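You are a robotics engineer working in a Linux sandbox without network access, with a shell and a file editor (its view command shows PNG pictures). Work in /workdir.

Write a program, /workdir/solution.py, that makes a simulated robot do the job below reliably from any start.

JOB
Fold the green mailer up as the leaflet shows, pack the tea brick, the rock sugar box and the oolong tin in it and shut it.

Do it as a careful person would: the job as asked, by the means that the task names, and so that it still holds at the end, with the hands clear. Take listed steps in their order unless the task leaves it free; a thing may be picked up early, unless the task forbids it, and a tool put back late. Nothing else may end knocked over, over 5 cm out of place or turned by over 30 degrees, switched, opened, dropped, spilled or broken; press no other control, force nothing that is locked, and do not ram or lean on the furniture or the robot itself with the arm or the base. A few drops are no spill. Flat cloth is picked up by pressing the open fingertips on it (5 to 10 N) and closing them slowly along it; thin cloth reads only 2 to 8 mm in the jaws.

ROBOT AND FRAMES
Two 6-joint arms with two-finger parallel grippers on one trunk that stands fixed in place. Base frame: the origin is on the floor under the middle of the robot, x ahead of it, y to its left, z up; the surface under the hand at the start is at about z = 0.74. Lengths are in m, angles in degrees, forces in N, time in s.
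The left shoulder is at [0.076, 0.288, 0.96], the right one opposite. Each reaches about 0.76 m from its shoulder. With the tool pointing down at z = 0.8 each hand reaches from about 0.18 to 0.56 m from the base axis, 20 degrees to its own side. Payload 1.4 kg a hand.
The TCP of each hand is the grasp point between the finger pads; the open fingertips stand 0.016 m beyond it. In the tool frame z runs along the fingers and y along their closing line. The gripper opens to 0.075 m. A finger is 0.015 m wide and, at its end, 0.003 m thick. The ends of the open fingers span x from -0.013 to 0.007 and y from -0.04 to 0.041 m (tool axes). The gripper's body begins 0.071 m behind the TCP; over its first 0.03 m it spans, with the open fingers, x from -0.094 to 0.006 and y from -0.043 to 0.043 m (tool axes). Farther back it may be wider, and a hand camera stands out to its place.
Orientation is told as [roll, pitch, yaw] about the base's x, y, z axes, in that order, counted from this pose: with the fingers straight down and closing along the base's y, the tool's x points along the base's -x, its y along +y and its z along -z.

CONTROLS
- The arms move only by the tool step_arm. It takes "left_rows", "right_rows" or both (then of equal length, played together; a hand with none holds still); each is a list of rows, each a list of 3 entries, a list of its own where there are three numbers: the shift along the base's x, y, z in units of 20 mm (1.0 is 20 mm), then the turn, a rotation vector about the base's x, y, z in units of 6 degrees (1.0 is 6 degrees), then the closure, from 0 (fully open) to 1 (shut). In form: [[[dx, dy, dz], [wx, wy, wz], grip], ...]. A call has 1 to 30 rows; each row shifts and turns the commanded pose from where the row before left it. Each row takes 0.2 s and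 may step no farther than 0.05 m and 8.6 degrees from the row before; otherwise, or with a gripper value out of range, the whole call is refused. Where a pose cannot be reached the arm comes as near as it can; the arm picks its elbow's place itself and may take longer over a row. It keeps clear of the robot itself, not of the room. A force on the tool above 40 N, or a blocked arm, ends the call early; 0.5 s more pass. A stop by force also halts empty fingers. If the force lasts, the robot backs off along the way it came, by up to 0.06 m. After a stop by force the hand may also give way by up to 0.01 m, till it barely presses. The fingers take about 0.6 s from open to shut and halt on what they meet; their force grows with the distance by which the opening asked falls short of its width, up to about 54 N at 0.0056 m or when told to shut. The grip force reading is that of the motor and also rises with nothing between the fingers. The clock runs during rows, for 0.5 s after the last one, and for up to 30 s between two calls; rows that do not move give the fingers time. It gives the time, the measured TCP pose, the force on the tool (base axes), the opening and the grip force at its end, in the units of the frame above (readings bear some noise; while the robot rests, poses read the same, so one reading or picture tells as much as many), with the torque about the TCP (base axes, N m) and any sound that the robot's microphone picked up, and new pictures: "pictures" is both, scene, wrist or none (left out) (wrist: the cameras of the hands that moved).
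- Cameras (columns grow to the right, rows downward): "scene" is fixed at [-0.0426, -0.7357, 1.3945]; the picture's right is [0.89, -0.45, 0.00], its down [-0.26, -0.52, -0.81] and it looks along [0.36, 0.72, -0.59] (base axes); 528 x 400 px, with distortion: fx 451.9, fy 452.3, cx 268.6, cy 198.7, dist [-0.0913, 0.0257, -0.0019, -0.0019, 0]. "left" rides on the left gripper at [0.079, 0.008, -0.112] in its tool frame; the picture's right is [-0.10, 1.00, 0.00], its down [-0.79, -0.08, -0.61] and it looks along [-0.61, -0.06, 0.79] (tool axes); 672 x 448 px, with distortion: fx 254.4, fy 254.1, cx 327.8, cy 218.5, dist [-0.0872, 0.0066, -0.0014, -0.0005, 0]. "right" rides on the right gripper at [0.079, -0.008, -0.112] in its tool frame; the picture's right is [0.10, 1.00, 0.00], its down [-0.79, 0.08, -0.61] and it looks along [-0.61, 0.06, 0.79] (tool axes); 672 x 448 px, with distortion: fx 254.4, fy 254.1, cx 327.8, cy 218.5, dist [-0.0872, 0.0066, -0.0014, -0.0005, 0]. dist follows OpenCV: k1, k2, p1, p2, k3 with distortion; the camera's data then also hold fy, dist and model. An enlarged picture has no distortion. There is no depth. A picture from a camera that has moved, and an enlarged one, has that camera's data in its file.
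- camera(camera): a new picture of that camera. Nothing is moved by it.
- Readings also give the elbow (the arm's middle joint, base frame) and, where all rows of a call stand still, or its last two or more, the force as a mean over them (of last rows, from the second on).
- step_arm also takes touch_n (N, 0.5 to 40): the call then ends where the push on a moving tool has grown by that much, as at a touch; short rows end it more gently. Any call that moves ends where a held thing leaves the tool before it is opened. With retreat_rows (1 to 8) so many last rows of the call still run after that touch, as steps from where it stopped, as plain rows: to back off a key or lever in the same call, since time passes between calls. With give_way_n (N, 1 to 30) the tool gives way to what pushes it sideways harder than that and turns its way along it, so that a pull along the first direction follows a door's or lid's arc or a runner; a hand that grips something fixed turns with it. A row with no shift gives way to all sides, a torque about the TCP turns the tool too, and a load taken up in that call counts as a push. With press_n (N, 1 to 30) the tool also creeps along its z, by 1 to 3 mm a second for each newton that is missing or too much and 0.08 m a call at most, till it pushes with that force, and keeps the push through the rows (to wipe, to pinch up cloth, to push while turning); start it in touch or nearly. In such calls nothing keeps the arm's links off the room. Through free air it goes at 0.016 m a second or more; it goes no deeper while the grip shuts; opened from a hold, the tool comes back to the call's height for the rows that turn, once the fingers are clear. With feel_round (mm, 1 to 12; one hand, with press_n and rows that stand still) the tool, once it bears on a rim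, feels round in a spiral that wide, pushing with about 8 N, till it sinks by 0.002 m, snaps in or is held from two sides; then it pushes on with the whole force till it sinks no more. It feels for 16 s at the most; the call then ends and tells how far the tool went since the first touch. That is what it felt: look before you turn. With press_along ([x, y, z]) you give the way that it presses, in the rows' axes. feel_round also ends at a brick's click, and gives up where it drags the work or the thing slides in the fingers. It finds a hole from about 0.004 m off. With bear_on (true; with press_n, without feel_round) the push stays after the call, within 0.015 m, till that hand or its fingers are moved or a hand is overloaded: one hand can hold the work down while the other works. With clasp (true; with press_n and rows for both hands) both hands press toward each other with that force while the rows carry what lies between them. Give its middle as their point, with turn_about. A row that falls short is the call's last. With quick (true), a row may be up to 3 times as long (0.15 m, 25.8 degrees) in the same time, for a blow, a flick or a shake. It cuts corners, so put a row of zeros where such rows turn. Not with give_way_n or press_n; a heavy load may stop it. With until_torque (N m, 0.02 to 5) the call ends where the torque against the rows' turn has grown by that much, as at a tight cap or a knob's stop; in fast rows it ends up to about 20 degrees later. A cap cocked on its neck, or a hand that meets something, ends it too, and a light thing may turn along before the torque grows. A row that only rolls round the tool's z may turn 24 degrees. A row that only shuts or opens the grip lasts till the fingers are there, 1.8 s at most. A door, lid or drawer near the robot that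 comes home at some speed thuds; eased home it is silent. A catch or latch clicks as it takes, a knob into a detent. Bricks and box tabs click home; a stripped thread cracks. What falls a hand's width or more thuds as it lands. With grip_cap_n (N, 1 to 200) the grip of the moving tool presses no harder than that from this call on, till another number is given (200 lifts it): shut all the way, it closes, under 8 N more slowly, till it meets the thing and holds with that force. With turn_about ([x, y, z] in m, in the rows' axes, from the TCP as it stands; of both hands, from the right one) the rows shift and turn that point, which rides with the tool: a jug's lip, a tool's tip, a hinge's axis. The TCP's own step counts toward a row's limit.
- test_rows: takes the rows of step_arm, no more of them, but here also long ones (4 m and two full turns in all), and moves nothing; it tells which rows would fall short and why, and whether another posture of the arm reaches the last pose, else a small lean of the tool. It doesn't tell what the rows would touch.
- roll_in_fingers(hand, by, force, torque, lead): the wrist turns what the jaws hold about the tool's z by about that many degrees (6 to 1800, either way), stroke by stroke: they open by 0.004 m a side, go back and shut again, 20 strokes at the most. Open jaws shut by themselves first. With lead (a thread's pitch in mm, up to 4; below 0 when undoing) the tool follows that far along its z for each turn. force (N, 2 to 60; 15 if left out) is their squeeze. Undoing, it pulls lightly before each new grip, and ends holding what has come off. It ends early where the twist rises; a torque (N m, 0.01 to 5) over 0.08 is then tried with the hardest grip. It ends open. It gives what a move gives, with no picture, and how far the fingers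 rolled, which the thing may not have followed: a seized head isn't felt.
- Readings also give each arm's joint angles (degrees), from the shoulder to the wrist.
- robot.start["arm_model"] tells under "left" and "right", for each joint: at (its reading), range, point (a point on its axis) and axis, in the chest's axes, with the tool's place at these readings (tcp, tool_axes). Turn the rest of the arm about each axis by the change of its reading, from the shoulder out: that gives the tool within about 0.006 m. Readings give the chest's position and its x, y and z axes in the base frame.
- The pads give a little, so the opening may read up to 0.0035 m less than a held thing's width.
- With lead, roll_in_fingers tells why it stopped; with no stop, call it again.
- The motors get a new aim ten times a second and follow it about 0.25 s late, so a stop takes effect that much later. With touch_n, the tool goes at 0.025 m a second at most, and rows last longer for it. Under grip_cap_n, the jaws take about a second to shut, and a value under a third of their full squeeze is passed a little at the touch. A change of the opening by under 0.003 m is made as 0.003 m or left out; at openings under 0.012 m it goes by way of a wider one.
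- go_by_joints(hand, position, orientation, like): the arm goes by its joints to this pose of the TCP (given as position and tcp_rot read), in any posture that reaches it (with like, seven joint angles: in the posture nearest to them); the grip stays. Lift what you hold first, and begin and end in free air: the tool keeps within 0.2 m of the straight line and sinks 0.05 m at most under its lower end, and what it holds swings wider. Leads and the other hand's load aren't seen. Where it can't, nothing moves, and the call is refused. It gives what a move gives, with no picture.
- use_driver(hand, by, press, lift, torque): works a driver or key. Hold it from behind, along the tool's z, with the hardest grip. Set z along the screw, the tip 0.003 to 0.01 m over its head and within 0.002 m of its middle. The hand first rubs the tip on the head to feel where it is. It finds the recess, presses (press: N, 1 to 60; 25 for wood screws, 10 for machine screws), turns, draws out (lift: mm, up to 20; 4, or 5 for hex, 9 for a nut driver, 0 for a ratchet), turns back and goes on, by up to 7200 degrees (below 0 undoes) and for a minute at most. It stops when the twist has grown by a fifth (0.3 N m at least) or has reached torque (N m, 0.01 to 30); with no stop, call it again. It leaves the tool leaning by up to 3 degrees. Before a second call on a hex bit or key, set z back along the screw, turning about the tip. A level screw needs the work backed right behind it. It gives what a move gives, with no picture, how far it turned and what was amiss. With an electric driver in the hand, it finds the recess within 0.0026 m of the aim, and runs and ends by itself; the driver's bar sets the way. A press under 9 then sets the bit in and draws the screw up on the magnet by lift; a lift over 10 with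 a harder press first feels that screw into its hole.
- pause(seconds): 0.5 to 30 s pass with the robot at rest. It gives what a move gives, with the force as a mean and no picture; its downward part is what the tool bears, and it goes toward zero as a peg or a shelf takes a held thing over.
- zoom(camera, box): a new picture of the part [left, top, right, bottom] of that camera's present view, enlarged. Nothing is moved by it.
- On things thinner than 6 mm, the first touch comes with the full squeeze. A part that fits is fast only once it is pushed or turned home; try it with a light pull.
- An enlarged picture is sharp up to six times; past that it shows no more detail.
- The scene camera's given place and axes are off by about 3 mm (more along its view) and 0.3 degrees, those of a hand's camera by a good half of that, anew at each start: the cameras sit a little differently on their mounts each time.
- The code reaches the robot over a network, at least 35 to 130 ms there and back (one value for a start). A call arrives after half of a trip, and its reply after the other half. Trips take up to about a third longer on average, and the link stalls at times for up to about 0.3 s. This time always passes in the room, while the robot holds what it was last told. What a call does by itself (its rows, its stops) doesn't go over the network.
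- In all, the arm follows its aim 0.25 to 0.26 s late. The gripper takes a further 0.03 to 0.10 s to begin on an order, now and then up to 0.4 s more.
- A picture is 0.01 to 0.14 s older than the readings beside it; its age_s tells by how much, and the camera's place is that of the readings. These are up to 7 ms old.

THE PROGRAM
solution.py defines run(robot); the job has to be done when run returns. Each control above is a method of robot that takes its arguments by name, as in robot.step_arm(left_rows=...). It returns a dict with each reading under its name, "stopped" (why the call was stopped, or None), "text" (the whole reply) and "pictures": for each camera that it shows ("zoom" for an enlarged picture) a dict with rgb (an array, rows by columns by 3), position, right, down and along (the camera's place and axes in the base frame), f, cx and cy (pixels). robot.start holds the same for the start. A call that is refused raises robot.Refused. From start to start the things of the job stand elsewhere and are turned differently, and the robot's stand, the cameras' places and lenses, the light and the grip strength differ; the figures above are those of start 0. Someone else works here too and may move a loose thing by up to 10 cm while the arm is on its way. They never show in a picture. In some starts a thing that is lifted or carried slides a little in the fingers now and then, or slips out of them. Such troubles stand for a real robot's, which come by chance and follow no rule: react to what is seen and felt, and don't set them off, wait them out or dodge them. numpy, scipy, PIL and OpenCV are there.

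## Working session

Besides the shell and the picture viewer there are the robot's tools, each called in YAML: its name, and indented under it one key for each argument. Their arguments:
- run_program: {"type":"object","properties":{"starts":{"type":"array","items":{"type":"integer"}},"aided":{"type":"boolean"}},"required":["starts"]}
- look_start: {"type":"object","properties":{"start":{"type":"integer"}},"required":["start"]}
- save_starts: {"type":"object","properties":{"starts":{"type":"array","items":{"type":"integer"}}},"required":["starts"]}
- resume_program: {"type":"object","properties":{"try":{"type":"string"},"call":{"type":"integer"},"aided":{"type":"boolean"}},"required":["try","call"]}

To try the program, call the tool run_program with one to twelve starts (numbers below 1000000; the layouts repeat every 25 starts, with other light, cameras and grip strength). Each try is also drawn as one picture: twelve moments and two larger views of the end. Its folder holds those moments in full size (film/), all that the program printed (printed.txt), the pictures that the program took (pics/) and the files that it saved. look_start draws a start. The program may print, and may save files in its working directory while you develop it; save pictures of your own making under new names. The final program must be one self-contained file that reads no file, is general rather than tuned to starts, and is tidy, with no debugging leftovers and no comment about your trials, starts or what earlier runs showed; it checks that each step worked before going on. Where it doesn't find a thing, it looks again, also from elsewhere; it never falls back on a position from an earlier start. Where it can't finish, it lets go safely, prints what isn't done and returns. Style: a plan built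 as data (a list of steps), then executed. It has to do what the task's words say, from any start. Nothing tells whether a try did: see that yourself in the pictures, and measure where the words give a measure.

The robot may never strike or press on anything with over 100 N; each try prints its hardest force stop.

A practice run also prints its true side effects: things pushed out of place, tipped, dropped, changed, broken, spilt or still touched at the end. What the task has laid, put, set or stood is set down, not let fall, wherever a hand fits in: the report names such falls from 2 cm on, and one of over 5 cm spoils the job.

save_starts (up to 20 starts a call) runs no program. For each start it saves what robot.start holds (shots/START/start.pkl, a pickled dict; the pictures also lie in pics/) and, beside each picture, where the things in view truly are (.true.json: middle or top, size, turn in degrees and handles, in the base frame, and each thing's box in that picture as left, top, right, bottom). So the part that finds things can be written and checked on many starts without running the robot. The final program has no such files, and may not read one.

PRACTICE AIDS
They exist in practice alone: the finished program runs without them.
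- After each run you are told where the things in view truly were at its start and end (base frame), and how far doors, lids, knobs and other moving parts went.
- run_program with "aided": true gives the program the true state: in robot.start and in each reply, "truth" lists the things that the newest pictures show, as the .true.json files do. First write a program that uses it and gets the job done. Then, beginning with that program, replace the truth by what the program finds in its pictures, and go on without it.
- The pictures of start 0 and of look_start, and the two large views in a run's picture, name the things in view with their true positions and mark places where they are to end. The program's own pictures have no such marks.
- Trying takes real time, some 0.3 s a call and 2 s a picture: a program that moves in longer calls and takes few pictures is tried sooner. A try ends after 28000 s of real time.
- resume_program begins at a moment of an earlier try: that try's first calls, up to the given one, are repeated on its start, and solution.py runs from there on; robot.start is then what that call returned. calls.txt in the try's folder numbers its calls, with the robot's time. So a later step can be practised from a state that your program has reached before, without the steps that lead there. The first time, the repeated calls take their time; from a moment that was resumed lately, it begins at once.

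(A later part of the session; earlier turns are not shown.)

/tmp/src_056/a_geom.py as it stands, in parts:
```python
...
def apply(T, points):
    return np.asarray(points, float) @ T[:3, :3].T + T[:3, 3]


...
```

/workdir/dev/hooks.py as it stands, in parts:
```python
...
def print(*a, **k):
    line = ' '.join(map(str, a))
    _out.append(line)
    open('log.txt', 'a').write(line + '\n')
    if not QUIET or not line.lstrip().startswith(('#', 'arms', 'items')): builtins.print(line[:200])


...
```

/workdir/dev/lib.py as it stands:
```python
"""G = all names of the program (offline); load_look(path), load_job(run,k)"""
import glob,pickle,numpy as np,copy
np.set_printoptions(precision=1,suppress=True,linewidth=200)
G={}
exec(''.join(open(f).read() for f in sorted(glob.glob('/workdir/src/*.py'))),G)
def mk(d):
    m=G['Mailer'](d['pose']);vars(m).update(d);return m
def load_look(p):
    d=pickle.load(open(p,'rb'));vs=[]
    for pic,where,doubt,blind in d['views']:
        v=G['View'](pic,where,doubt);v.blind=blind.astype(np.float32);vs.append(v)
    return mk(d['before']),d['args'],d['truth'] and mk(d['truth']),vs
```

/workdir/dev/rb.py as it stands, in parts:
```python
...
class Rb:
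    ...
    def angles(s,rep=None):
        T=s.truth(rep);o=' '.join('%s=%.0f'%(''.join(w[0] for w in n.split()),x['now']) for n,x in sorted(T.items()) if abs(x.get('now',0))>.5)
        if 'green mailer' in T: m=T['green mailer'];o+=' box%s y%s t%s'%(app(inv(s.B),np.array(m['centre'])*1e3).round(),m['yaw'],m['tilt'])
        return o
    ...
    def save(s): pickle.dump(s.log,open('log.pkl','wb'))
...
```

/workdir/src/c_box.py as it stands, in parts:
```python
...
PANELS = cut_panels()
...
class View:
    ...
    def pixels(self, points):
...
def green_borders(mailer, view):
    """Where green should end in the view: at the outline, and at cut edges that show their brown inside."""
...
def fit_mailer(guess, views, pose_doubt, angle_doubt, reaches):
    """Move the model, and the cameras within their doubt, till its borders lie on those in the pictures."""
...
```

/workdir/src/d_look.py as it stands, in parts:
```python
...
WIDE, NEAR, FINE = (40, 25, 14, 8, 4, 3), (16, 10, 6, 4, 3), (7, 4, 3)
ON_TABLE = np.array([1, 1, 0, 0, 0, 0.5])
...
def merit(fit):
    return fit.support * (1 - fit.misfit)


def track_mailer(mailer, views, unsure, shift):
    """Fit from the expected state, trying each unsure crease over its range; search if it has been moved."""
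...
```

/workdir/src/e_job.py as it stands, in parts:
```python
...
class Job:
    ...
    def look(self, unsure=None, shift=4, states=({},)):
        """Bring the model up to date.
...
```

run_program:
  starts: [0,2,3,4,8,10]
  aided: true

```text
start 0: the program ran to its end; ended at 1301 s after 538 calls; force stops 0; side effects: none; picture: runs/061_start0/film.png
truly, at the start (base frame, m): green mailer middle [0.4, -0.02, 0.741], turned -37.0 degrees; tea brick middle [0.267, -0.202, 0.749], turned -67.0 degrees; green mailer inside top [0.402, -0.017, 0.743], turned -37.0 degrees; rock sugar box middle [0.354, -0.346, 0.75], turned 63.0 degrees; oolong tin middle [0.271, 0.373, 0.75], turned -1.0 degrees; green mailer left back ear middle [0.354, 0.122, 0.741], turned to 0.0 degrees (shut 90.0, open 0.0); green mailer left outer wall middle [0.297, 0.056, 0.741], turned to -0.0 degrees (shut 90.0, open 0.0); green mailer left wall top middle [0.271, 0.075, 0.741], turned to 0.0 degrees (shut 90.0, open 0.0); green mailer left inner wall middle [0.246, 0.094, 0.741], turned to 0.0 degrees (shut 90.0, open 0.0); green mailer back wall middle [0.452, 0.051, 0.741], turned to -0.0 degrees (shut 90.0, open 0.0); green mailer left front ear middle [0.251, -0.018, 0.741], turned to -0.0 degrees (shut 90.0, open 0.0); green mailer left lid wing middle [0.417, 0.185, 0.741], turned to 0.0 degrees (shut 90.0, open 0.0); green mailer front wall middle [0.347, -0.091, 0.741], turned to 0.0 degrees (shut 90.0, open 0.0); green mailer lid middle [0.504, 0.12, 0.741], turned to -0.0 degrees (shut 90.0, open 0.0); green mailer right back ear middle [0.548, -0.023, 0.741], turned to 0.0 degrees (shut 90.0, open 0.0); green mailer tuck flap middle [0.553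, 0.186, 0.741], turned to -0.0 degrees (shut 90.0, open 0.0)
truly, at the end (base frame, m): green mailer right wall top middle [0.445, -0.116, 0.799], turned to 93.0 degrees (shut 90.0, open 0.0); green mailer left wall top middle [0.447, 0.075, 0.799], turned to 93.6 degrees (shut 90.0, open 0.0); green mailer right outer wall middle [0.445, -0.119, 0.771], turned to 89.5 degrees (shut 90.0, open 0.0); green mailer left outer wall middle [0.447, 0.078, 0.771], turned to 89.5 degrees (shut 90.0, open 0.0); green mailer right inner wall middle [0.445, -0.112, 0.771], turned to 86.3 degrees (shut 90.0, open 0.0); green mailer left lid wing middle [0.447, 0.067, 0.776], turned to 88.9 degrees (shut 90.0, open 0.0); green mailer left inner wall middle [0.447, 0.071, 0.771], turned to 85.7 degrees (shut 90.0, open 0.0); green mailer lid middle [0.446, -0.021, 0.797], turned to 91.1 degrees (shut 90.0, open 0.0); green mailer front wall middle [0.386, -0.02, 0.77], turned to 89.1 degrees (shut 90.0, open 0.0)
truly, parts that move: green mailer left back ear turns from 90 (shut) to 0 (open) degrees: 0 at the start, -19 to 145.3 on the way, 89.5 at the end; green mailer left outer wall turns from 90 (shut) to 0 (open) degrees: -0 at the start, -0 to 90.5 on the way, 89.5 at the end; green mailer left wall top turns from 90 (shut) to 0 (open) degrees: 0 at the start, 0 to 99 on the way, 93.6 at the end; green mailer left inner wall turns from 90 (shut) to 0 (open) degrees: 0 at the start, 0 to 109.3 on the way, 85.7 at the end; green mailer back wall turns from 90 (shut) to 0 (open) degrees: -0 at the start, -0.2 to 143.3 on the way, 91.3 at the end; green mailer left front ear turns from 90 (shut) to 0 (open) degrees: -0 at the start, -40.1 to 153.8 on the way, 89.5 at the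 end; green mailer left lid wing turns from 90 (shut) to 0 (open) degrees: 0 at the start, -0.4 to 98.2 on the way, 88.9 at the end; green mailer front wall turns from 90 (shut) to 0 (open) degrees: 0 at the start, 0 to 149.9 on the way, 89.1 at the end
start the front crease: a pose is out of reach
start the front crease: a pose is out of reach
END fr=89 ba=91 li=91 fl=89 LFE=90 LBE=90 LW=90 LT=94 LI=86 LG=89 RFE=90 RBE=90 RW=90 RT=93 RI=86 RG=89

start 2: the program ran to its end; ended at 983 s after 414 calls; force stops 0; side effects: none; picture: runs/061_start2/film.png
truly, at the start (base frame, m): green mailer middle [0.373, 0.136, 0.741], turned -124.0 degrees; tea brick middle [0.568, -0.159, 0.749], turned -163.0 degrees; green mailer inside top [0.376, 0.134, 0.743], turned -124.0 degrees; rock sugar box middle [0.437, -0.325, 0.75], turned 177.0 degrees; oolong tin middle [0.417, 0.387, 0.75], turned 107.0 degrees; green mailer front wall middle [0.3, 0.185, 0.741], turned to 0.0 degrees (shut 90.0, open 0.0); green mailer right front ear middle [0.233, 0.084, 0.741], turned to -0.0 degrees (shut 90.0, open 0.0); green mailer right outer wall middle [0.302, 0.03, 0.741], turned to -0.0 degrees (shut 90.0, open 0.0); green mailer right inner wall middle [0.266, -0.023, 0.741], turned to 0.0 degrees (shut 90.0, open 0.0); green mailer left front ear middle [0.368, 0.285, 0.741], turned to -0.0 degrees (shut 90.0, open 0.0); green mailer right wall top middle [0.284, 0.003, 0.741], turned to 0.0 degrees (shut 90.0, open 0.0); green mailer back wall middle [0.446, 0.087, 0.741], turned to -0.0 degrees (shut 90.0, open 0.0); green mailer left outer wall middle [0.443, 0.242, 0.741], turned to -0.0 degrees (shut 90.0, open 0.0); green mailer right back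 ear middle [0.378, -0.012, 0.741], turned to 0.0 degrees (shut 90.0, open 0.0); green mailer left wall top middle [0.461, 0.269, 0.741], turned to 0.0 degrees (shut 90.0, open 0.0); green mailer left back ear middle [0.512, 0.189, 0.741], turned to 0.0 degrees (shut 90.0, open 0.0)
truly, at the end (base frame, m): green mailer middle [0.306, -0.181, 0.798], turned -56.0 degrees; tea brick middle [0.496, -0.383, 0.749], turned 179.0 degrees; green mailer inside top [0.308, -0.18, 0.795], turned -56.0 degrees; rock sugar box middle [0.394, -0.381, 0.75], turned 179.0 degrees; oolong tin middle [0.413, 0.429, 0.75], turned 8.0 degrees; green mailer right front ear middle [0.377, -0.252, 0.844], turned to 82.4 degrees (shut 90.0, open 0.0); green mailer front wall middle [0.313, -0.177, 0.868], turned to 79.7 degrees (shut 90.0, open 0.0); green mailer right inner wall middle [0.419, -0.236, 0.817], turned to 69.5 degrees (shut 90.0, open 0.0); green mailer right outer wall middle [0.39, -0.265, 0.805], turned to 52.1 degrees (shut 90.0, open 0.0); green mailer right wall top middle [0.421, -0.266, 0.813], turned to 32.6 degrees (shut 90.0, open 0.0); green mailer right back ear middle [0.4, -0.239, 0.767], turned to 77.4 degrees (shut 90.0, open 0.0); green mailer left front ear middle [0.265, -0.088, 0.845], turned to 78.5 degrees (shut 90.0, open 0.0); green mailer back wall middle [0.345, -0.155, 0.742], turned to 72.5 degrees (shut 90.0, open 0.0); green mailer right lid wing middle [0.478, -0.195, 0.742], turned to 1.3 degrees (shut 90.0, open 0.0); green mailer lid middle [0.416, -0.106, 0.742], turned to 0.4 degrees (shut 90.0, open 0.0); green mailer left outer wall middle [0.235, -0.075, 0.798], turned to 0.9 degrees (shut 90.0, open 0.0)
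truly, parts that move: green mailer front wall turns from 90 (shut) to 0 (open) degrees: 0 at the start, 0 to 147.2 on the way, 79.7 at the end; green mailer right front ear turns from 90 (shut) to 0 (open) degrees: -0 at the start, -28.3 to 157.4 on the way, 82.4 at the end; green mailer right outer wall turns from 90 (shut) to 0 (open) degrees: -0 at the start, -0 to 90.5 on the way, 52.1 at the end; green mailer right inner wall turns from 90 (shut) to 0 (open) degrees: 0 at the start, 0 to 122.9 on the way, 69.5 at the end; green mailer left front ear turns from 90 (shut) to 0 (open) degrees: -0 at the start, -28.3 to 152.4 on the way, 78.5 at the end; green mailer right wall top turns from 90 (shut) to 0 (open) degrees: 0 at the start, 0 to 59.5 on the way, 32.6 at the end; green mailer back wall turns from 90 (shut) to 0 (open) degrees: -0 at the start, -0.8 to 143.3 on the way, 72.5 at the end; green mailer left outer wall turns from 90 (shut) to 0 (open) degrees: -0 at the start, -0 to 1.5 on the way, 0.9 at the end
start the front crease: a pose is out of reach
start the front crease: a pose is out of reach
roll the right side wall over till it clicks: the mailer isn't seen as expected
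roll the right side wall over till it clicks: the mailer isn't seen as expected
roll the right side wall over till it clicks: the mailer isn't seen as expected
FAILED at 14 roll the right side wall over till it clicks
END fr=80 ba=72 LFE=78 LBE=71 LG=1 RFE=82 RBE=77 RW=52 RT=33 RI=70 RG=1

start 3: the program ran to its end; ended at 636 s after 279 calls; force stops 0; side effects: none; picture: runs/061_start3/film.png
truly, at the start (base frame, m): green mailer middle [0.333, -0.035, 0.741], turned -59.0 degrees; tea brick middle [0.303, -0.259, 0.749], turned -54.0 degrees; green mailer inside top [0.337, -0.033, 0.743], turned -59.0 degrees; rock sugar box middle [0.617, -0.127, 0.75], turned -76.0 degrees; oolong tin middle [0.358, 0.308, 0.75], turned 122.0 degrees; green mailer right front ear middle [0.321, -0.183, 0.741], turned to -0.0 degrees (shut 90.0, open 0.0); green mailer right wall top middle [0.415, -0.172, 0.741], turned to 0.0 degrees (shut 90.0, open 0.0); green mailer right outer wall middle [0.399, -0.144, 0.741], turned to -0.0 degrees (shut 90.0, open 0.0); green mailer right inner wall middle [0.432, -0.199, 0.741], turned to 0.0 degrees (shut 90.0, open 0.0); green mailer left outer wall middle [0.268, 0.075, 0.741], turned to -0.0 degrees (shut 90.0, open 0.0); green mailer left wall top middle [0.251, 0.102, 0.741], turned to 0.0 degrees (shut 90.0, open 0.0); green mailer left inner wall middle [0.235, 0.13, 0.741], turned to 0.0 degrees (shut 90.0, open 0.0); green mailer left front ear middle [0.197, 0.024, 0.741], turned to -0.0 degrees (shut 90.0, open 0.0); green mailer front wall middle [0.258, -0.08, 0.741], turned to 0.0 degrees (shut 90.0, open 0.0); green mailer left back ear middle [0.345, 0.114, 0.741], turned to 0.0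 degrees (shut 90.0, open 0.0); green mailer right back ear middle [0.47, -0.094, 0.741], turned to 0.0 degrees (shut 90.0, open 0.0)
truly, at the end (base frame, m): green mailer middle [0.391, 0.015, 0.741], turned -1.0 degrees; tea brick middle [0.389, -0.367, 0.749], turned 1.0 degrees; green mailer inside top [0.391, 0.019, 0.743], turned -1.0 degrees; rock sugar box middle [0.495, -0.365, 0.75], turned -178.0 degrees; oolong tin middle [0.377, 0.377, 0.75], turned 25.0 degrees; green mailer front wall middle [0.39, -0.05, 0.77], turned to 78.0 degrees (shut 90.0, open 0.0); green mailer lid middle [0.393, 0.099, 0.854], turned to -0.5 degrees (shut 90.0, open 0.0); green mailer left front ear middle [0.269, -0.052, 0.768], turned to -10.9 degrees (shut 90.0, open 0.0); green mailer left lid wing middle [0.285, 0.102, 0.855], turned to 0.0 degrees (shut 90.0, open 0.0); green mailer back wall middle [0.393, 0.08, 0.77], turned to 77.8 degrees (shut 90.0, open 0.0); green mailer left outer wall middle [0.264, 0.018, 0.742], turned to 0.0 degrees (shut 90.0, open 0.0); green mailer left back ear middle [0.272, 0.086, 0.768], turned to -7.3 degrees (shut 90.0, open 0.0); green mailer tuck flap middle [0.394, 0.117, 0.935], turned to 0.0 degrees (shut 90.0, open 0.0); green mailer left wall top middle [0.231, 0.019, 0.742], turned to -0.0 degrees (shut 90.0, open 0.0); green mailer right lid wing middle [0.501, 0.096, 0.855], turned to 0.1 degrees (shut 90.0, open 0.0); green mailer left inner wall middle [0.2, 0.02, 0.742], turned to -0.0 degrees (shut 90.0, open 0.0)
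truly, parts that move: green mailer right front ear turns from 90 (shut) to 0 (open) degrees: -0 at the start, -28 to -0 on the way, -10.9 at the end; green mailer right wall top turns from 90 (shut) to 0 (open) degrees: 0 at the start, 0 to 0.1 on the way, 0.1 at the end; green mailer right outer wall turns from 90 (shut) to 0 (open) degrees: -0 at the start, -0 to 1.5 on the way, 0 at the end; green mailer right inner wall turns from 90 (shut) to 0 (open) degrees: 0 at the start, 0 to 0 on the way, 0 at the end; green mailer left outer wall turns from 90 (shut) to 0 (open) degrees: -0 at the start, -0 to 1.5 on the way, 0 at the end; green mailer left wall top turns from 90 (shut) to 0 (open) degrees: 0 at the start, 0 to 0 on the way, -0 at the end; green mailer left inner wall turns from 90 (shut) to 0 (open) degrees: 0 at the start, 0 to 0 on the way, -0 at the end; green mailer left front ear turns from 90 (shut) to 0 (open) degrees: -0 at the start, -28 to -0 on the way, -10.9 at the end
set aside what is in the way: the arm stopped: stopped in row 1 (right hand): the held thing left the tool; the commanded pose is now the measured one
turn the front to the robot: the front wall isn't in the jaws
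turn the front to the robot: the front wall isn't in the jaws
turn the front to the robot: the front wall isn't in the jaws
FAILED at 9 turn the front to the robot
END fr=78 ba=78 LFE=-11 LBE=-7 RFE=-11 RBE=-7

start 4: the program ran to its end; ended at 1085 s after 465 calls; force stops 0; side effects: none; picture: runs/061_start4/film.png
truly, at the start (base frame, m): green mailer middle [0.446, 0.029, 0.741], turned -128.0 degrees; tea brick middle [0.437, -0.287, 0.749], turned -113.0 degrees; green mailer inside top [0.449, 0.027, 0.743], turned -128.0 degrees; rock sugar box middle [0.363, -0.252, 0.75], turned 88.0 degrees; oolong tin middle [0.494, 0.299, 0.75], turned -98.0 degrees; green mailer right inner wall middle [0.329, -0.123, 0.741], turned to 0.0 degrees (shut 90.0, open 0.0); green mailer right wall top middle [0.348, -0.097, 0.741], turned to 0.0 degrees (shut 90.0, open 0.0); green mailer right outer wall middle [0.368, -0.072, 0.741], turned to -0.0 degrees (shut 90.0, open 0.0); green mailer right front ear middle [0.303, -0.014, 0.741], turned to -0.0 degrees (shut 90.0, open 0.0); green mailer right back ear middle [0.441, -0.119, 0.741], turned to 0.0 degrees (shut 90.0, open 0.0); green mailer front wall middle [0.376, 0.083, 0.741], turned to 0.0 degrees (shut 90.0, open 0.0); green mailer right lid wing middle [0.519, -0.163, 0.741], turned to 0.0 degrees (shut 90.0, open 0.0); green mailer back wall middle [0.516, -0.024, 0.741], turned to -0.0 degrees (shut 90.0, open 0.0); green mailer left front ear middle [0.451, 0.178, 0.741], turned to -0.0 degrees (shut 90.0, open 0.0); green mailer lid middle [0.584, -0.077, 0.741], turned to -0.0 degrees (shut 90.0, open 0.0); green mailer left outer wall middle [0.523, 0.131, 0.741],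 turned to -0.0 degrees (shut 90.0, open 0.0)
truly, at the end (base frame, m): green mailer middle [0.378, 0.034, 0.741], turned -95.0 degrees; tea brick middle [0.38, -0.384, 0.749], turned 178.0 degrees; green mailer inside top [0.382, 0.034, 0.743], turned -95.0 degrees; rock sugar box middle [0.483, -0.387, 0.75], turned -2.0 degrees; oolong tin middle [0.409, 0.359, 0.75], turned -19.0 degrees; green mailer left lid wing middle [0.476, 0.135, 0.854], turned to 1.3 degrees (shut 90.0, open 0.0); green mailer left front ear middle [0.344, 0.136, 0.776], turned to 80.6 degrees (shut 90.0, open 0.0); green mailer right inner wall middle [0.365, -0.122, 0.788], turned to 63.1 degrees (shut 90.0, open 0.0); green mailer left inner wall middle [0.394, 0.225, 0.742], turned to 0.4 degrees (shut 90.0, open 0.0); green mailer left back ear middle [0.429, 0.133, 0.775], turned to 71.6 degrees (shut 90.0, open 0.0); green mailer left wall top middle [0.391, 0.193, 0.742], turned to 0.3 degrees (shut 90.0, open 0.0); green mailer right lid wing middle [0.459, -0.081, 0.854], turned to -0.2 degrees (shut 90.0, open 0.0); green mailer left outer wall middle [0.388, 0.161, 0.742], turned to 0.1 degrees (shut 90.0, open 0.0); green mailer right wall top middle [0.365, -0.123, 0.758], turned to 20.6 degrees (shut 90.0, open 0.0); green mailer tuck flap middle [0.489, 0.025, 0.933], turned to -0.0 degrees (shut 90.0, open 0.0); green mailer lid middle [0.467, 0.027, 0.853], turned to 0.3 degrees (shut 90.0, open 0.0)
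truly, parts that move: green mailer right inner wall turns from 90 (shut) to 0 (open) degrees: 0 at the start, 0 to 113.2 on the way, 63.1 at the end; green mailer right wall top turns from 90 (shut) to 0 (open) degrees: 0 at the start, 0 to 44.7 on the way, 20.6 at the end; green mailer right outer wall turns from 90 (shut) to 0 (open) degrees: -0 at the start, -0 to 91.5 on the way, 14 at the end; green mailer right front ear turns from 90 (shut) to 0 (open) degrees: -0 at the start, -41.2 to 153.4 on the way, 64.4 at the end; green mailer right back ear turns from 90 (shut) to 0 (open) degrees: 0 at the start, -21.4 to 150.7 on the way, 77.8 at the end; green mailer front wall turns from 90 (shut) to 0 (open) degrees: 0 at the start, 0 to 150.2 on the way, 72.9 at the end; green mailer right lid wing turns from 90 (shut) to 0 (open) degrees: 0 at the start, -0.2 to 0 on the way, -0.2 at the end; green mailer back wall turns from 90 (shut) to 0 (open) degrees: -0 at the start, -0.1 to 144.1 on the way, 74.6 at the end
roll the right side wall over till it clicks: the arm stopped: stopped in row 3 (right hand): the held thing left the tool; the commanded pose is now the measured one
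roll the right side wall over till it clicks: the tabs didn't click home
roll the right side wall over till it clicks: the tabs didn't click home
FAILED at 14 roll the right side wall over till it clicks
END fr=73 ba=75 LFE=81 LBE=72 LG=1 RFE=64 RBE=78 RW=14 RT=21 RI=63

start 8: the program ran to its end; ended at 1052 s after 440 calls; force stops 0; side effects: none; picture: runs/061_start8/film.png
truly, at the start (base frame, m): green mailer middle [0.512, -0.031, 0.741], turned 64.0 degrees; tea brick middle [0.487, -0.304, 0.749], turned 40.0 degrees; green mailer inside top [0.509, -0.03, 0.743], turned 64.0 degrees; rock sugar box middle [0.629, -0.33, 0.75], turned 55.0 degrees; oolong tin middle [0.509, 0.254, 0.75], turned 13.0 degrees; green mailer tuck flap middle [0.282, 0.083, 0.741], turned to -0.0 degrees (shut 90.0, open 0.0); green mailer lid middle [0.356, 0.046, 0.741], turned to -0.0 degrees (shut 90.0, open 0.0); green mailer left lid wing middle [0.307, -0.05, 0.741], turned to 0.0 degrees (shut 90.0, open 0.0); green mailer left inner wall middle [0.427, -0.203, 0.741], turned to 0.0 degrees (shut 90.0, open 0.0); green mailer right lid wing middle [0.403, 0.144, 0.741], turned to 0.0 degrees (shut 90.0, open 0.0); green mailer back wall middle [0.433, 0.008, 0.741], turned to -0.0 degrees (shut 90.0, open 0.0); green mailer left wall top middle [0.441, -0.175, 0.741], turned to 0.0 degrees (shut 90.0, open 0.0); green mailer left back ear middle [0.381, -0.101, 0.741], turned to 0.0 degrees (shut 90.0, open 0.0); green mailer left outer wall middle [0.455, -0.146, 0.741], turned to -0.0 degrees (shut 90.0, open 0.0); green mailer right back ear middle [0.488, 0.116, 0.741], turned to 0.0 degrees (shut 90.0, open 0.0); green mailer left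 front ear middle [0.536, -0.178, 0.741], turned to -0.0 degrees (shut 90.0, open 0.0)
truly, at the end (base frame, m): green mailer middle [0.458, 0.152, 0.741], turned -107.0 degrees; tea brick middle [0.386, -0.364, 0.749], turned 1.0 degrees; green mailer inside top [0.462, 0.151, 0.743], turned -107.0 degrees; rock sugar box middle [0.629, -0.33, 0.75], turned 55.0 degrees; oolong tin middle [0.374, 0.377, 0.75], turned 96.0 degrees; green mailer right front ear middle [0.395, 0.069, 0.771], turned to 82.2 degrees (shut 90.0, open 0.0); green mailer right inner wall middle [0.411, 0.004, 0.797], turned to 61.6 degrees (shut 90.0, open 0.0); green mailer left front ear middle [0.454, 0.257, 0.771], turned to 80.9 degrees (shut 90.0, open 0.0); green mailer right wall top middle [0.411, 0.005, 0.766], turned to 9.1 degrees (shut 90.0, open 0.0); green mailer right outer wall middle [0.42, 0.033, 0.753], turned to 23.4 degrees (shut 90.0, open 0.0); green mailer right lid wing middle [0.505, 0.027, 0.856], turned to 31.6 degrees (shut 90.0, open 0.0); green mailer right back ear middle [0.47, 0.032, 0.774], turned to 50.9 degrees (shut 90.0, open 0.0); green mailer front wall middle [0.4, 0.17, 0.77], turned to 86.1 degrees (shut 90.0, open 0.0); green mailer left back ear middle [0.53, 0.237, 0.775], turned to 71.8 degrees (shut 90.0, open 0.0); green mailer left lid wing middle [0.58, 0.227, 0.853], turned to -0.9 degrees (shut 90.0, open 0.0); green mailer lid middle [0.547, 0.124, 0.852], turned to -0.6 degrees (shut 90.0, open 0.0)
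truly, parts that move: green mailer tuck flap turns from 90 (shut) to 0 (open) degrees: -0 at the start, -1.4 to -0 on the way, -0.7 at the end; green mailer lid turns from 90 (shut) to 0 (open) degrees: -0 at the start, -15.6 to 7.9 on the way, -0.6 at the end; green mailer left lid wing turns from 90 (shut) to 0 (open) degrees: 0 at the start, -0.9 to 0.3 on the way, -0.9 at the end; green mailer left inner wall turns from 90 (shut) to 0 (open) degrees: 0 at the start, 0 to 0.3 on the way, 0.2 at the end; green mailer right lid wing turns from 90 (shut) to 0 (open) degrees: 0 at the start, 0 to 61.6 on the way, 31.6 at the end; green mailer back wall turns from 90 (shut) to 0 (open) degrees: -0 at the start, -0 to 150.5 on the way, 73.1 at the end; green mailer left wall top turns from 90 (shut) to 0 (open) degrees: 0 at the start, 0 to 0.7 on the way, 0.5 at the end; green mailer left back ear turns from 90 (shut) to 0 (open) degrees: 0 at the start, -42.4 to 140.3 on the way, 71.8 at the end
roll the right side wall over till it clicks: the tabs didn't click home
roll the right side wall over till it clicks: a pose is out of reach
roll the right side wall over till it clicks: a pose is out of reach
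FAILED at 14 roll the right side wall over till it clicks
END fr=86 ba=73 LFE=81 LBE=72 RFE=82 RBE=51 RW=23 RT=9 RI=62 RG=32

start 10: the program ran to its end; ended at 1332 s after 560 calls; force stops 0; side effects: none; picture: runs/061_start10/film.png
truly, at the start (base frame, m): green mailer middle [0.506, -0.041, 0.741], turned 45.0 degrees; tea brick middle [0.427, -0.316, 0.749], turned 25.0 degrees; green mailer inside top [0.503, -0.038, 0.743], turned 45.0 degrees; rock sugar box middle [0.437, -0.512, 0.75], turned 30.0 degrees; oolong tin middle [0.579, 0.237, 0.75], turned -28.0 degrees; green mailer left lid wing middle [0.305, 0.007, 0.741], turned to 0.0 degrees (shut 90.0, open 0.0); green mailer tuck flap middle [0.325, 0.142, 0.741], turned to -0.0 degrees (shut 90.0, open 0.0); green mailer lid middle [0.383, 0.083, 0.741], turned to -0.0 degrees (shut 90.0, open 0.0); green mailer left back ear middle [0.359, -0.065, 0.741], turned to 0.0 degrees (shut 90.0, open 0.0); green mailer back wall middle [0.444, 0.022, 0.741], turned to -0.0 degrees (shut 90.0, open 0.0); green mailer left inner wall middle [0.37, -0.176, 0.741], turned to 0.0 degrees (shut 90.0, open 0.0); green mailer left wall top middle [0.392, -0.153, 0.741], turned to 0.0 degrees (shut 90.0, open 0.0); green mailer right lid wing middle [0.459, 0.16, 0.741], turned to 0.0 degrees (shut 90.0, open 0.0); green mailer left outer wall middle [0.415, -0.131, 0.741], turned to -0.0 degrees (shut 90.0, open 0.0); green mailer left front ear middle [0.481, -0.188, 0.741], turned to -0.0 degrees (shut 90.0, open 0.0); green mailer right back ear middle [0.531, 0.106, 0.741], turned to 0.0 degrees (shut 90.0, open 0.0)
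truly, at the end (base frame, m): green mailer right wall top middle [0.433, -0.112, 0.799], turned to 92.9 degrees (shut 90.0, open 0.0); green mailer left wall top middle [0.433, 0.079, 0.799], turned to 93.3 degrees (shut 90.0, open 0.0); green mailer right outer wall middle [0.433, -0.115, 0.771], turned to 89.5 degrees (shut 90.0, open 0.0); green mailer right lid wing middle [0.433, -0.104, 0.776], turned to 88.9 degrees (shut 90.0, open 0.0); green mailer right inner wall middle [0.433, -0.108, 0.771], turned to 86.4 degrees (shut 90.0, open 0.0); green mailer left outer wall middle [0.433, 0.082, 0.771], turned to 89.5 degrees (shut 90.0, open 0.0); green mailer left lid wing middle [0.433, 0.071, 0.776], turned to 88.9 degrees (shut 90.0, open 0.0); green mailer left inner wall middle [0.433, 0.075, 0.771], turned to 86.0 degrees (shut 90.0, open 0.0); green mailer lid middle [0.433, -0.016, 0.797], turned to 91.1 degrees (shut 90.0, open 0.0); green mailer front wall middle [0.374, -0.016, 0.77], turned to 89.2 degrees (shut 90.0, open 0.0)
truly, parts that move: green mailer left lid wing turns from 90 (shut) to 0 (open) degrees: 0 at the start, 0 to 95.9 on the way, 88.9 at the end; green mailer tuck flap turns from 90 (shut) to 0 (open) degrees: -0 at the start, -3.3 to 120.3 on the way, 88.5 at the end; green mailer lid turns from 90 (shut) to 0 (open) degrees: -0 at the start, -5.5 to 91.1 on the way, 91.1 at the end; green mailer left back ear turns from 90 (shut) to 0 (open) degrees: 0 at the start, -21.7 to 145.4 on the way, 89.5 at the end; green mailer back wall turns from 90 (shut) to 0 (open) degrees: -0 at the start, -0.5 to 144.3 on the way, 91.3 at the end; green mailer left inner wall turns from 90 (shut) to 0 (open) degrees: 0 at the start, 0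 to 110.2 on the way, 86 at the end; green mailer left wall top turns from 90 (shut) to 0 (open) degrees: 0 at the start, 0 to 98.2 on the way, 93.3 at the end; green mailer right lid wing turns from 90 (shut) to 0 (open) degrees: 0 at the start, 0 to 96.9 on the way, 88.9 at the end
pack the oolong tin: the oolong tin isn't in the jaws
END fr=89 ba=91 li=91 fl=88 LFE=90 LBE=90 LW=90 LT=93 LI=86 LG=89 RFE=90 RBE=90 RW=90 RT=93 RI=86 RG=89
```

```bash
cd /workdir; for s in 2 4 8; do echo == $s; sed -n '/\[12\]/,$p' runs/061_start$s/log.txt | cut -c1-160 | head -32; done; echo == 3; sed -n '/\[8\]/,$p' runs/061_start3/log.txt | cut -c1-150
```

```text
== 2
#351 [12] fold the right back ear in (1s) @431,2,-90 | T@441,-9,-92 RBE=77
#358 peak T@441,-9,-92 fr=67 RFE=157
#366 look s705 m0.14 d [-10.6  10.9] 1.6 
#366 [13] fold the right front ear in (1s) @430,2,-90 | T@441,-9,-92 RFE=82
#375 under T@432,-8,-92 t19 fr=49
#378 180 T@435,-9,-92 fr=89 RFE=90 RBE=96 RW=90 RT=35 RI=49
#384 205 66.5 [-2.6 -0.4 -3.2] T@433,-11,-91 fr=80 ba=89 li=1 LG=2 RFE=89 RBE=89 RW=88 RT=52 RI=64
#385 230 35.0 T@431,-11,-90 ba=88 LG=3 RFE=93 RW=90 RT=57 RI=80
#388 shut 12.7 T@434,-5,-91 ba=81 LG=1 RFE=90 RT=55 RI=120
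#389 open T@436,-6,-91 RW=89 RT=46 RI=112
#390 shut 8.5 T@436,-5,-91 fr=81 RW=90 RT=56 RI=123
#392 rolled 16.3 [-33.1   4.9   2.9] T@439,0,-91 ba=82 RT=60 RI=120
#393 open T@437,-5,-91 RW=89 RT=48 RI=110
#394 up T@426,-7,-88 t21 RT=47 RI=111
roll the right side wall over till it clicks: the mailer isn't seen as expected
roll the right side wall over till it clicks: the mailer isn't seen as expected
roll the right side wall over till it clicks: the mailer isn't seen as expected
#414 [14] roll the right side wall over till it clicks (24s) @430,2,-90 | T@306,-181,-56 t73 fr=80 ba=72 RFE=82 RBE=77 RW=52 RT=33 RI=70 RG=1
FAILED at 14 roll the right side wall over till it clicks
END fr=80 ba=72 LFE=78 LBE=71 LG=1 RFE=82 RBE=77 RW=52 RT=33 RI=70 RG=1
== 4
#317 [12] fold the right back ear in (1s) @429,2,-91 | T@433,-13,-92 RBE=79
#321 peak T@433,-13,-92 fr=72 RFE=153
#329 look s688 m0.14 d [-4.  12.9] 1.4 LBE:82/73
#329 [13] fold the right front ear in (1s) @430,-0,-91 | T@434,-13,-92 RFE=80
#338 under T@426,-11,-93 t20 fr=55
#341 180 T@430,-12,-93 fr=89 RFE=90 RBE=96 RW=90 RT=45 RI=41
#347 205 67.0 [-2.5 -2.9 -0.9] T@406,-24,-81 fr=85 ba=71 li=1 RBE=95 RT=41 RI=69
#348 230 38.5 T@407,-20,-81 li=2 RFE=104 RBE=94 RW=92 RT=24 RI=102
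#351 shut 32.4 T@407,-20,-81 ba=73 li=1 RFE=100 RBE=93 RT=21 RI=110
#352 open T@407,-20,-81 RT=24
#353 shut 27.0 T@407,-20,-81 ba=75 RFE=97 RI=113
#354 open T@418,-7,-83 ba=76 RFE=94 RT=30 RI=111
  #355 stopped: stopped in row 3 (right hand): the held thing left the tool; the commanded pose is now the measured o
roll the right side wall over till it clicks: the arm stopped: stopped in row 3 (right hand): the held thing left the tool; the commanded pose is now the measur
#364 look s789 m0.15 d [-6.1 12.6] 1.2 LBE:81/72 RT:-16/23 RI:107/66
#372 under T@388,3,-83 fr=83 ba=75 RFE=81 RBE=79 RW=51 RT=23 RI=66
#375 180 T@387,3,-83 fr=89 RW=25 RT=21 RI=61
#381 205 65.2 [ -9.   -8.8 -10. ] T@376,-7,-75 fr=84 ba=80 RFE=80 RW=34 RT=20 RI=58
#382 230 35.3 T@375,-1,-75 RFE=90 RW=39
#385 shut 2.2 T@396,4,-87 fr=82 ba=77 RFE=94 RW=32 RT=20 RI=61
#387 rolled 9.4 [-30.9   8.4   4.1] T@399,12,-87 fr=84 RFE=96 RW=20 RI=63
#388 open T@410,21,-95 RFE=80 RW=2
#389 shut 2.2 T@395,5,-87 fr=83 ba=75 RFE=94 RW=16
#391 rolled 10.1 [-29.9   5.1   4.3] T@396,9,-87 fr=87
#392 open T@405,21,-94 fr=84 RFE=80 RW=3
#393 shut 2.2 T@392,6,-86 RFE=94 RW=16
#395 rolled 8.3 [-29.6  10.2   3.4] T@393,14,-87 fr=86 RW=10
#396 open T@396,23,-91 fr=84 ba=74 RFE=80 RW=3
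#397 up T@396,23,-91 RW=15
#402 look s651 m0.31 d [-6.7 13.7] 1.8 LBE:80/72 RW:92/15 RT:80/21 RI:100/63
#408 ridge [-31.1  -0.2 -50.7] T@392,20,-91 fr=70 RFE=70
roll the right side wall over till it clicks: the tabs didn't click home
== 8
#336 [12] fold the right back ear in (3s) @438,19,-85 | T@433,27,-84 ba=87 li=1 RBE=28 RG=32
#343 peak T@433,27,-84 fr=71 RFE=159
#351 look s545 m0.25 d [ 6.2 -6.4] -0.7 RFE:73/83 RBE:98/28 RG:-2/32
#351 [13] fold the right front ear in (1s) @439,21,-85 | T@433,27,-84 RFE=83
#360 under T@429,27,-84 t18 fr=54 ba=81
#363 180 T@430,27,-84 fr=90 ba=57 RFE=89 RBE=88 RW=88 RT=10 RI=78
#369 205 67.2 [0.9 6.1 7.3] T@430,27,-85 fr=86 ba=59 li=-0 RBE=91 RW=90 RT=12 RI=88
#370 230 38.6 T@433,31,-84 ba=61 RBE=90 RT=9 RI=103
#373 shut 36.4 T@441,38,-82 RT=8 RI=107
#374 open T@441,38,-82 ba=62 RFE=94 RBE=91 RI=106
#375 shut 31.1 T@441,38,-82 RFE=92 RT=5 RI=109
#376 open T@442,38,-82 RFE=98 RT=9 RI=104
#377 up T@430,55,-88 RFE=85 RBE=74 RW=61 RT=12 RI=79
#382 look s614 m0.28 d [ 5.3 -7.8] -0.5 fr:82/86 RFE:72/83 RBE:97/73 RW:90/48 RT:80/10 RI:100/64 RG:-1/32
#387 ridge [-32.9  -3.  -53.6] T@454,147,-109 fr=85 ba=83 RFE=82 RBE=47 RW=9 RT=15 RI=105
roll the right side wall over till it clicks: the tabs didn't click home
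#397 look s532 m0.21 d [ 7.6 -5.9] -1.3 RFE:72/82 RBE:97/51 RT:15/10 RI:60/64 RG:3/32
#405 under T@458,151,-107 fr=84 ba=73 RBE=51 RW=23 RT=10 RI=64
#408 180 T@458,151,-107 fr=89
roll the right side wall over till it clicks: a pose is out of reach
#421 look s488 m0.19 d [ 7.2 -6. ] -1.3 ba:76/73 RFE:72/82 RBE:96/51 RT:17/9 RI:56/62 RG:7/32
#430 under T@458,152,-107 fr=84 RI=62
#433 180 T@458,152,-107 fr=90
roll the right side wall over till it clicks: a pose is out of reach
#440 [14] roll the right side wall over till it clicks (18s) @465,145,-108 | T@458,152,-107 fr=86
FAILED at 14 roll the right side wall over till it clicks
END fr=86 ba=73 LFE=81 LBE=72 RFE=82 RBE=51 RW=23 RT=9 RI=62 RG=32
== 3
#248 [8] stand the front wall up (1s) @396,8,-2 | T@391,15,-1 fr=80 LFE=-11 RFE=-11
turn the front to the robot: the front wall isn't in the jaws
#260 look s490 m0.10 d [ 3.8 -5.4] -1.3 fr:108/78 LFE:-23/-11 RFE:-19/-11
turn the front to the robot: the front wall isn't in the jaws
#272 look s502 m0.07 d [ 4.1 -6.3] -1.4 fr:108/78 LFE:-23/-11 RFE:-19/-11
turn the front to the robot: the front wall isn't in the jaws
#279 [9] turn the front to the robot (4s) @395,9,-2 | T@391,15,-1 fr=78
FAILED at 9 turn the front to the robot
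END fr=78 ba=78 LFE=-11 LBE=-7 RFE=-11 RBE=-7
```

```bash
cd /workdir; for s in 0 10; do echo == $s; sed -n '/\[13\]/,/\[15\]/p' runs/061_start$s/log.txt | cut -c1-130; done
```

```text
== 0
#299 [13] fold the right front ear in (1s) @431,-3,-90 | T@440,-18,-92 RFE=82
#305 under T@432,-15,-93 t19 fr=51
#308 180 T@436,-17,-93 fr=90 RFE=90 RBE=96 RW=90 RT=41 RI=43
#314 205 67.8 [-0.8 -0.6 -4. ] T@434,-18,-92 fr=84 ba=89 li=1 RBE=89 RW=86 RT=62 RI=54
#315 230 35.0 T@432,-19,-91 ba=87 RW=90 RT=76 RI=62
#318 shut 8.6 T@436,-17,-92 t1 ba=83 RT=70 RI=110
#320 rolled 16.6 [-30.7   3.3   2.9] T@440,-12,-92 RT=74 RI=106
#321 open T@440,-11,-92 RI=105
#322 shut 8.6 T@440,-14,-92
  #324 heard: click, click
#324 rolled 16.5 [-28.3   4.8   4.5] T@443,-10,-92 RT=80 RI=100
#325 open T@443,-10,-93 fr=88 ba=87 RW=90 RT=82 RI=97
#326 up T@443,-10,-93
#331 look s735 m0.15 d [-10.1  15.8] 2.5 fr:84/88 RFE:76/90 RBE:77/90
#334 ridge [-2.7  2.2 -2.9] T@443,-10,-93 RT=94 RI=86
#337 [14] roll the right side wall over till it clicks (1s) @433,6,-91 | T@442,-10,-93 RT=93
#344 under T@440,-10,-93 t1 fr=90
#347 180 T@438,-11,-93 LFE=89 LBE=89 LW=83 LT=83 LI=12
#353 205 66.9 [-1.8  2.7  2.6] T@435,-11,-95 LW=81 LI=30 RG=2
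#354 230 35.8 T@435,-6,-95 ba=89 li=0 LBE=90 LW=90 LT=99 LI=37
#357 shut 8.6 T@441,-12,-93 LT=71 LI=109
#359 rolled 16.6 [-30.3   5.3   3.7] T@444,-15,-93 LFE=90 LT=79 LI=101
#360 open T@444,-17,-93 LT=80 LI=99
  #361 heard: click, click
#361 shut 8.6 T@443,-12,-93 LI=100
#363 rolled 16.3 [-30.9   6.6   3.6] T@447,-16,-93 LT=81
#364 open T@446,-19,-94 LI=98
#365 up T@446,-19,-94
#370 look s617 m0.30 d [-9.8 14.5] 2.2 LFE:76/90 LBE:75/90
#373 ridge [-2.6 -3.4 -3.2] T@446,-19,-94 LT=95 LI=86
#376 [15] roll the left side wall over till it clicks (1s) @436,-5,-92 | T@446,-18,-94
== 10
#298 [13] fold the right front ear in (1s) @432,-4,-90 | T@436,-11,-91 RFE=82
#307 under T@429,-9,-92 t19 fr=50
#310 180 T@432,-11,-92 fr=90 RFE=90 RBE=98 RW=90 RT=47 RI=35
#316 205 66.7 [-0.5 -1.1 -3.1] T@426,-12,-88 fr=85 ba=85 li=2 RBE=89 RW=86 RT=72 RI=42
#317 230 36.2 T@425,-14,-88 RBE=90 RW=90 RT=89 RI=44
#320 shut 8.6 T@432,-10,-91 t1 ba=84 RT=73 RI=107
  #322 heard: click, click
#322 rolled 16.5 [-28.5   7.6   2.7] T@437,-2,-91 RT=80 RI=101
#323 open T@436,-2,-91 fr=87 ba=87 RI=100
#324 up T@436,-2,-91
#329 look s651 m0.16 d [-3.8  7.5] 1.0 fr:84/87 RFE:77/90 RBE:76/90
#335 ridge [-2.3 -0.3 -2.5] T@436,-2,-91 RT=94 RI=86
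#338 [14] roll the right side wall over till it clicks (1s) @432,6,-90 | T@436,-2,-91 RW=90 RT=93
#347 under T@431,-2,-92 t1 fr=90
#350 180 T@429,-4,-91 li=0 LFE=89 LBE=89 LW=83 LT=83 LI=12
#356 205 67.4 [-1.3  2.1  2.6] T@425,-4,-93 LW=82 LT=84 LI=29 RG=2
#357 230 35.7 T@426,0,-94 ba=89 LBE=90 LW=90 LT=98 LI=37
#360 shut 8.6 T@430,-6,-92 LT=70 LI=110
#362 rolled 14.6 [-26.2  14.    3.7] T@437,-17,-92 LFE=90 LT=79 LI=101
#363 open T@437,-17,-92 LI=99
  #364 heard: click, click
#364 shut 8.6 T@436,-5,-92 LT=81
#366 rolled 16.0 [-27.3   8.6   4. ] T@441,-12,-92 LT=83 LI=98
#367 open T@436,-16,-93 fr=89 LI=96
#368 up T@436,-16,-93
#373 look s505 m0.32 d [-4.4  6.3] 1.2 LFE:78/90 LBE:75/90
#377 ridge [-1.3 -2.7 -2.2] T@436,-16,-93 LT=94 LI=86
#380 [15] roll the left side wall over till it clicks (1s) @432,-10,-92 | T@436,-15,-93 LT=93
```

```bash
cd /workdir; sed -n '/\[3\]/,/\[9\]/p' runs/061_start0/log.txt | cut -c1-130; echo; sed -n '/\[6\]/,/\[12\]/p' runs/061_start8/log.txt | cut -c1-130; echo;  sed -n '/\[7\]/,/\[8\]/p' runs/061_start3/log.txt | cut -c1-130
cat > dev/lookpic.py <<'E'
"""lookpic.py look.pkl [name=angle ...] -> view/a.png : views with the borders of truth-angle fit (red) and tracked fit (blue)"""
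import sys;sys.path.insert(0,'/workdir/dev')
from lib import *
globals().update(G)
from PIL import Image
b,(uns,shift),t,vs=load_look(sys.argv[1])
f=track_mailer(b,vs,uns or {},shift)
g=copy.deepcopy(f.mailer);g.angles=t.angles.copy()
ft=fit_mailer(g,vs,4*ON_TABLE,np.full(len(PANELS),1.),NEAR)
print('tracked',f.support,'%.2f %.0f'%(f.misfit,merit(f)),{n:round(f.mailer[n]) for n in uns or {}},'truth',ft.support,'%.2f %.0f'%(ft.misfit,merit(ft)),{n:round(ft.mailer[n]) for n in uns or {}},uns)
ims=[]
for k in range(3):
    c=vs[k].pixels(apply(t.pose,[0,20,50]));x0,y0=int(np.clip(c[0]-140,0,vs[k].rgb.shape[1]-280)),int(np.clip(c[1]-110,0,vs[k].rgb.shape[0]-220))
    im=cv2.resize(np.clip(vs[k].picture['rgb'][y0:y0+220,x0:x0+280]*1.3,0,255).astype(np.uint8),None,fx=2,fy=2,interpolation=cv2.INTER_CUBIC)
    for F,col in((ft,(255,0,0)),(f,(0,80,255))):
        for p in green_borders(F.mailer,F.views[k])[2]: cv2.circle(im,tuple(np.round((p-[x0,y0]+.25)*2).astype(int).tolist()),1,col,-1)
    ims.append(im)
Image.fromarray(np.hstack(ims)).save('/workdir/view/a.png')
E
python3 dev/lookpic.py runs/061_start3/look248.pkl
```

```text
#82 [3] lay the blank straight (1s) @401,4,-2 | T@409,-11,-4
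arms [-1.8  0.3  0.8  4.3  1.7 -2.6] [ 2.2 -0.1  0.7 -1.8  1.   1.3] misfit 2.00 16
#117 [4] gauge the arms at the work spot (2s) @400,3,-1 | T@409,-11,-4
#131 look s445 m0.10 d [-8.4 13.3] 2.5 
start the front crease: a pose is out of reach
#145 look s628 m0.05 d [-9.2 15.3] 2.3 fr:6/9
#159 look s436 m0.08 d [-9.3 13.6] 2.6 
start the front crease: a pose is out of reach
#169 look s632 m0.04 d [-9.8 15.2] 2.4 fr:14/17
#182 look s435 m0.09 d [-9.2 14. ] 2.6 
#182 [5] start the front crease (3s) @405,21,-4 | T@414,7,-7 fr=22
#200 look s507 m0.08 d [-10.4  15.7] 2.6 
#200 [6] start the back crease (1s) @404,20,-4 | T@414,4,-7 ba=41
#205 at 143 extra 0.0 T@415,4,-7 ba=142 li=-3 LBE=-16
#206 at 144 extra 1.1 T@415,4,-7 ba=143 li=-5 LBE=-19
#214 look s506 m0.08 d [-9.7 12.7] 2.6 RBE:-11/-6
#214 [7] stand the back wall up (1s) @405,18,-4 | T@415,5,-7 ba=74 li=-0 LBE=-6 RBE=-6
#221 at 149 extra 0.0 T@415,5,-7 fr=146 LFE=-24 RFE=-24
#222 at 151 extra 1.6 T@415,5,-7 fr=148 LFE=-33 RFE=-33
#223 at 153 extra 2.4 T@415,5,-7 fr=150 LFE=-40 RFE=-40
#232 look s527 m0.12 d [-9.1 13.2] 2.7 fr:80/83
#232 [8] stand the front wall up (2s) @406,18,-4 | T@415,5,-7 fr=83 LFE=-17 RFE=-17
#245 look s602 m0.15 d [-9.2 15.7] 1.8 
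#245 [9] turn the front to the robot (1s) @430,-2,-90 | T@439,-18,-92 fr=77 ba=72

#205 [6] start the back crease (1s) @413,4,1 | T@408,7,2 ba=41
#210 at 143 extra 0.0 T@408,7,2 ba=141 li=-3 LBE=-14
#211 at 144 extra 1.0 T@408,7,2 ba=142 li=-5 LBE=-17
#219 look s568 m0.11 d [ 4.7 -3.3] -0.8 RBE:-9/-4
#224 at 147 extra 0.0 T@408,8,2 ba=146 li=-9 LBE=-25 RBE=-4
#225 at 149 extra 2.3 T@408,8,2 ba=148 li=-12 LBE=-31
#226 at 151 extra 4.1 T@408,8,2 ba=149 li=-14 LBE=-37
#235 look s578 m0.12 d [ 5.  -4.4] -0.8 RBE:-24/-19
#235 [7] stand the back wall up (2s) @414,5,1 | T@409,9,2 ba=86 li=-2 LBE=-19 RBE=-19
#241 at 147 extra 0.0 T@409,9,2 fr=147 LFE=-27 RFE=-27
#242 at 151 extra 1.9 T@409,9,2 fr=150 LFE=-40 RFE=-40
#243 at 157 extra 3.0 T@409,9,2 fr=156 LFE=-61 RFE=-61
#251 look s622 m0.13 d [ 4.9 -4. ] -0.8 fr:80/86
#251 [8] stand the front wall up (2s) @414,5,1 | T@409,9,2 fr=86 LFE=-29 RFE=-29
#265 look s751 m0.19 d [ 4.5 -6.1] -0.9 fr:77/80
#278 look s679 m0.13 d [ 5.1 -6.3] -0.6 
#278 [9] turn the front to the robot (1s) @429,1,-90 | T@424,7,-89 fr=77 ba=83 RFE=-25
#283 peak T@426,5,-91 fr=79 ba=74 LBE=140
#291 look s680 m0.16 d [ 6.  -4.8] -0.4 
#291 [10] fold the left back ear in (1s) @432,0,-91 | T@426,5,-91 LBE=72
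#298 peak T@426,5,-91 fr=78 LFE=157
#306 look s657 m0.19 d [ 5.9 -5.2] -0.4 
#306 [11] fold the left front ear in (1s) @433,1,-91 | T@427,6,-91 LFE=82
#313 peak T@446,26,-78 t1 ba=92 LW=1 RBE=50 RG=52
#321 look s561 m0.22 d [ 5.3 -5.8] -0.9 RG:-2/24
#328 peak T@450,42,-72 li=8 fl=-1 LW=0 RBE=54 RG=62
#336 look s653 m0.22 d [ 4.6 -8.1] -0.6 RBE:98/28 RG:-2/32
#336 [12] fold the right back ear in (3s) @438,19,-85 | T@433,27,-84 ba=87 li=1 RBE=28 RG=32

#232 [7] stand the back wall up (1s) @396,9,-2 | T@391,15,-1 ba=78 li=-0 LBE=-7 RBE=-7
#239 at 150 extra 0.0 T@391,15,-1 fr=144 LFE=-21 RFE=-21
#240 at 152 extra 1.3 T@391,15,-1 fr=147 LFE=-28 RFE=-28
#248 look s500 m0.07 d [ 5.5 -7. ] -1.3 fr:112/80 LFE:-23/-11 RFE:-19/-11
#248 [8] stand the front wall up (1s) @396,8,-2 | T@391,15,-1 fr=80 LFE=-11 RFE=-11
tracked 500 0.07 465 {'front': 112, 'left front ear': -23, 'right front ear': -19} truth 496 0.07 460 {'front': 77, 'left front ear': -10, 'right front ear': -11} {'front': (60, 100), 'left front ear': (-50, 0), 'right front ear': (-50, 0)}
```

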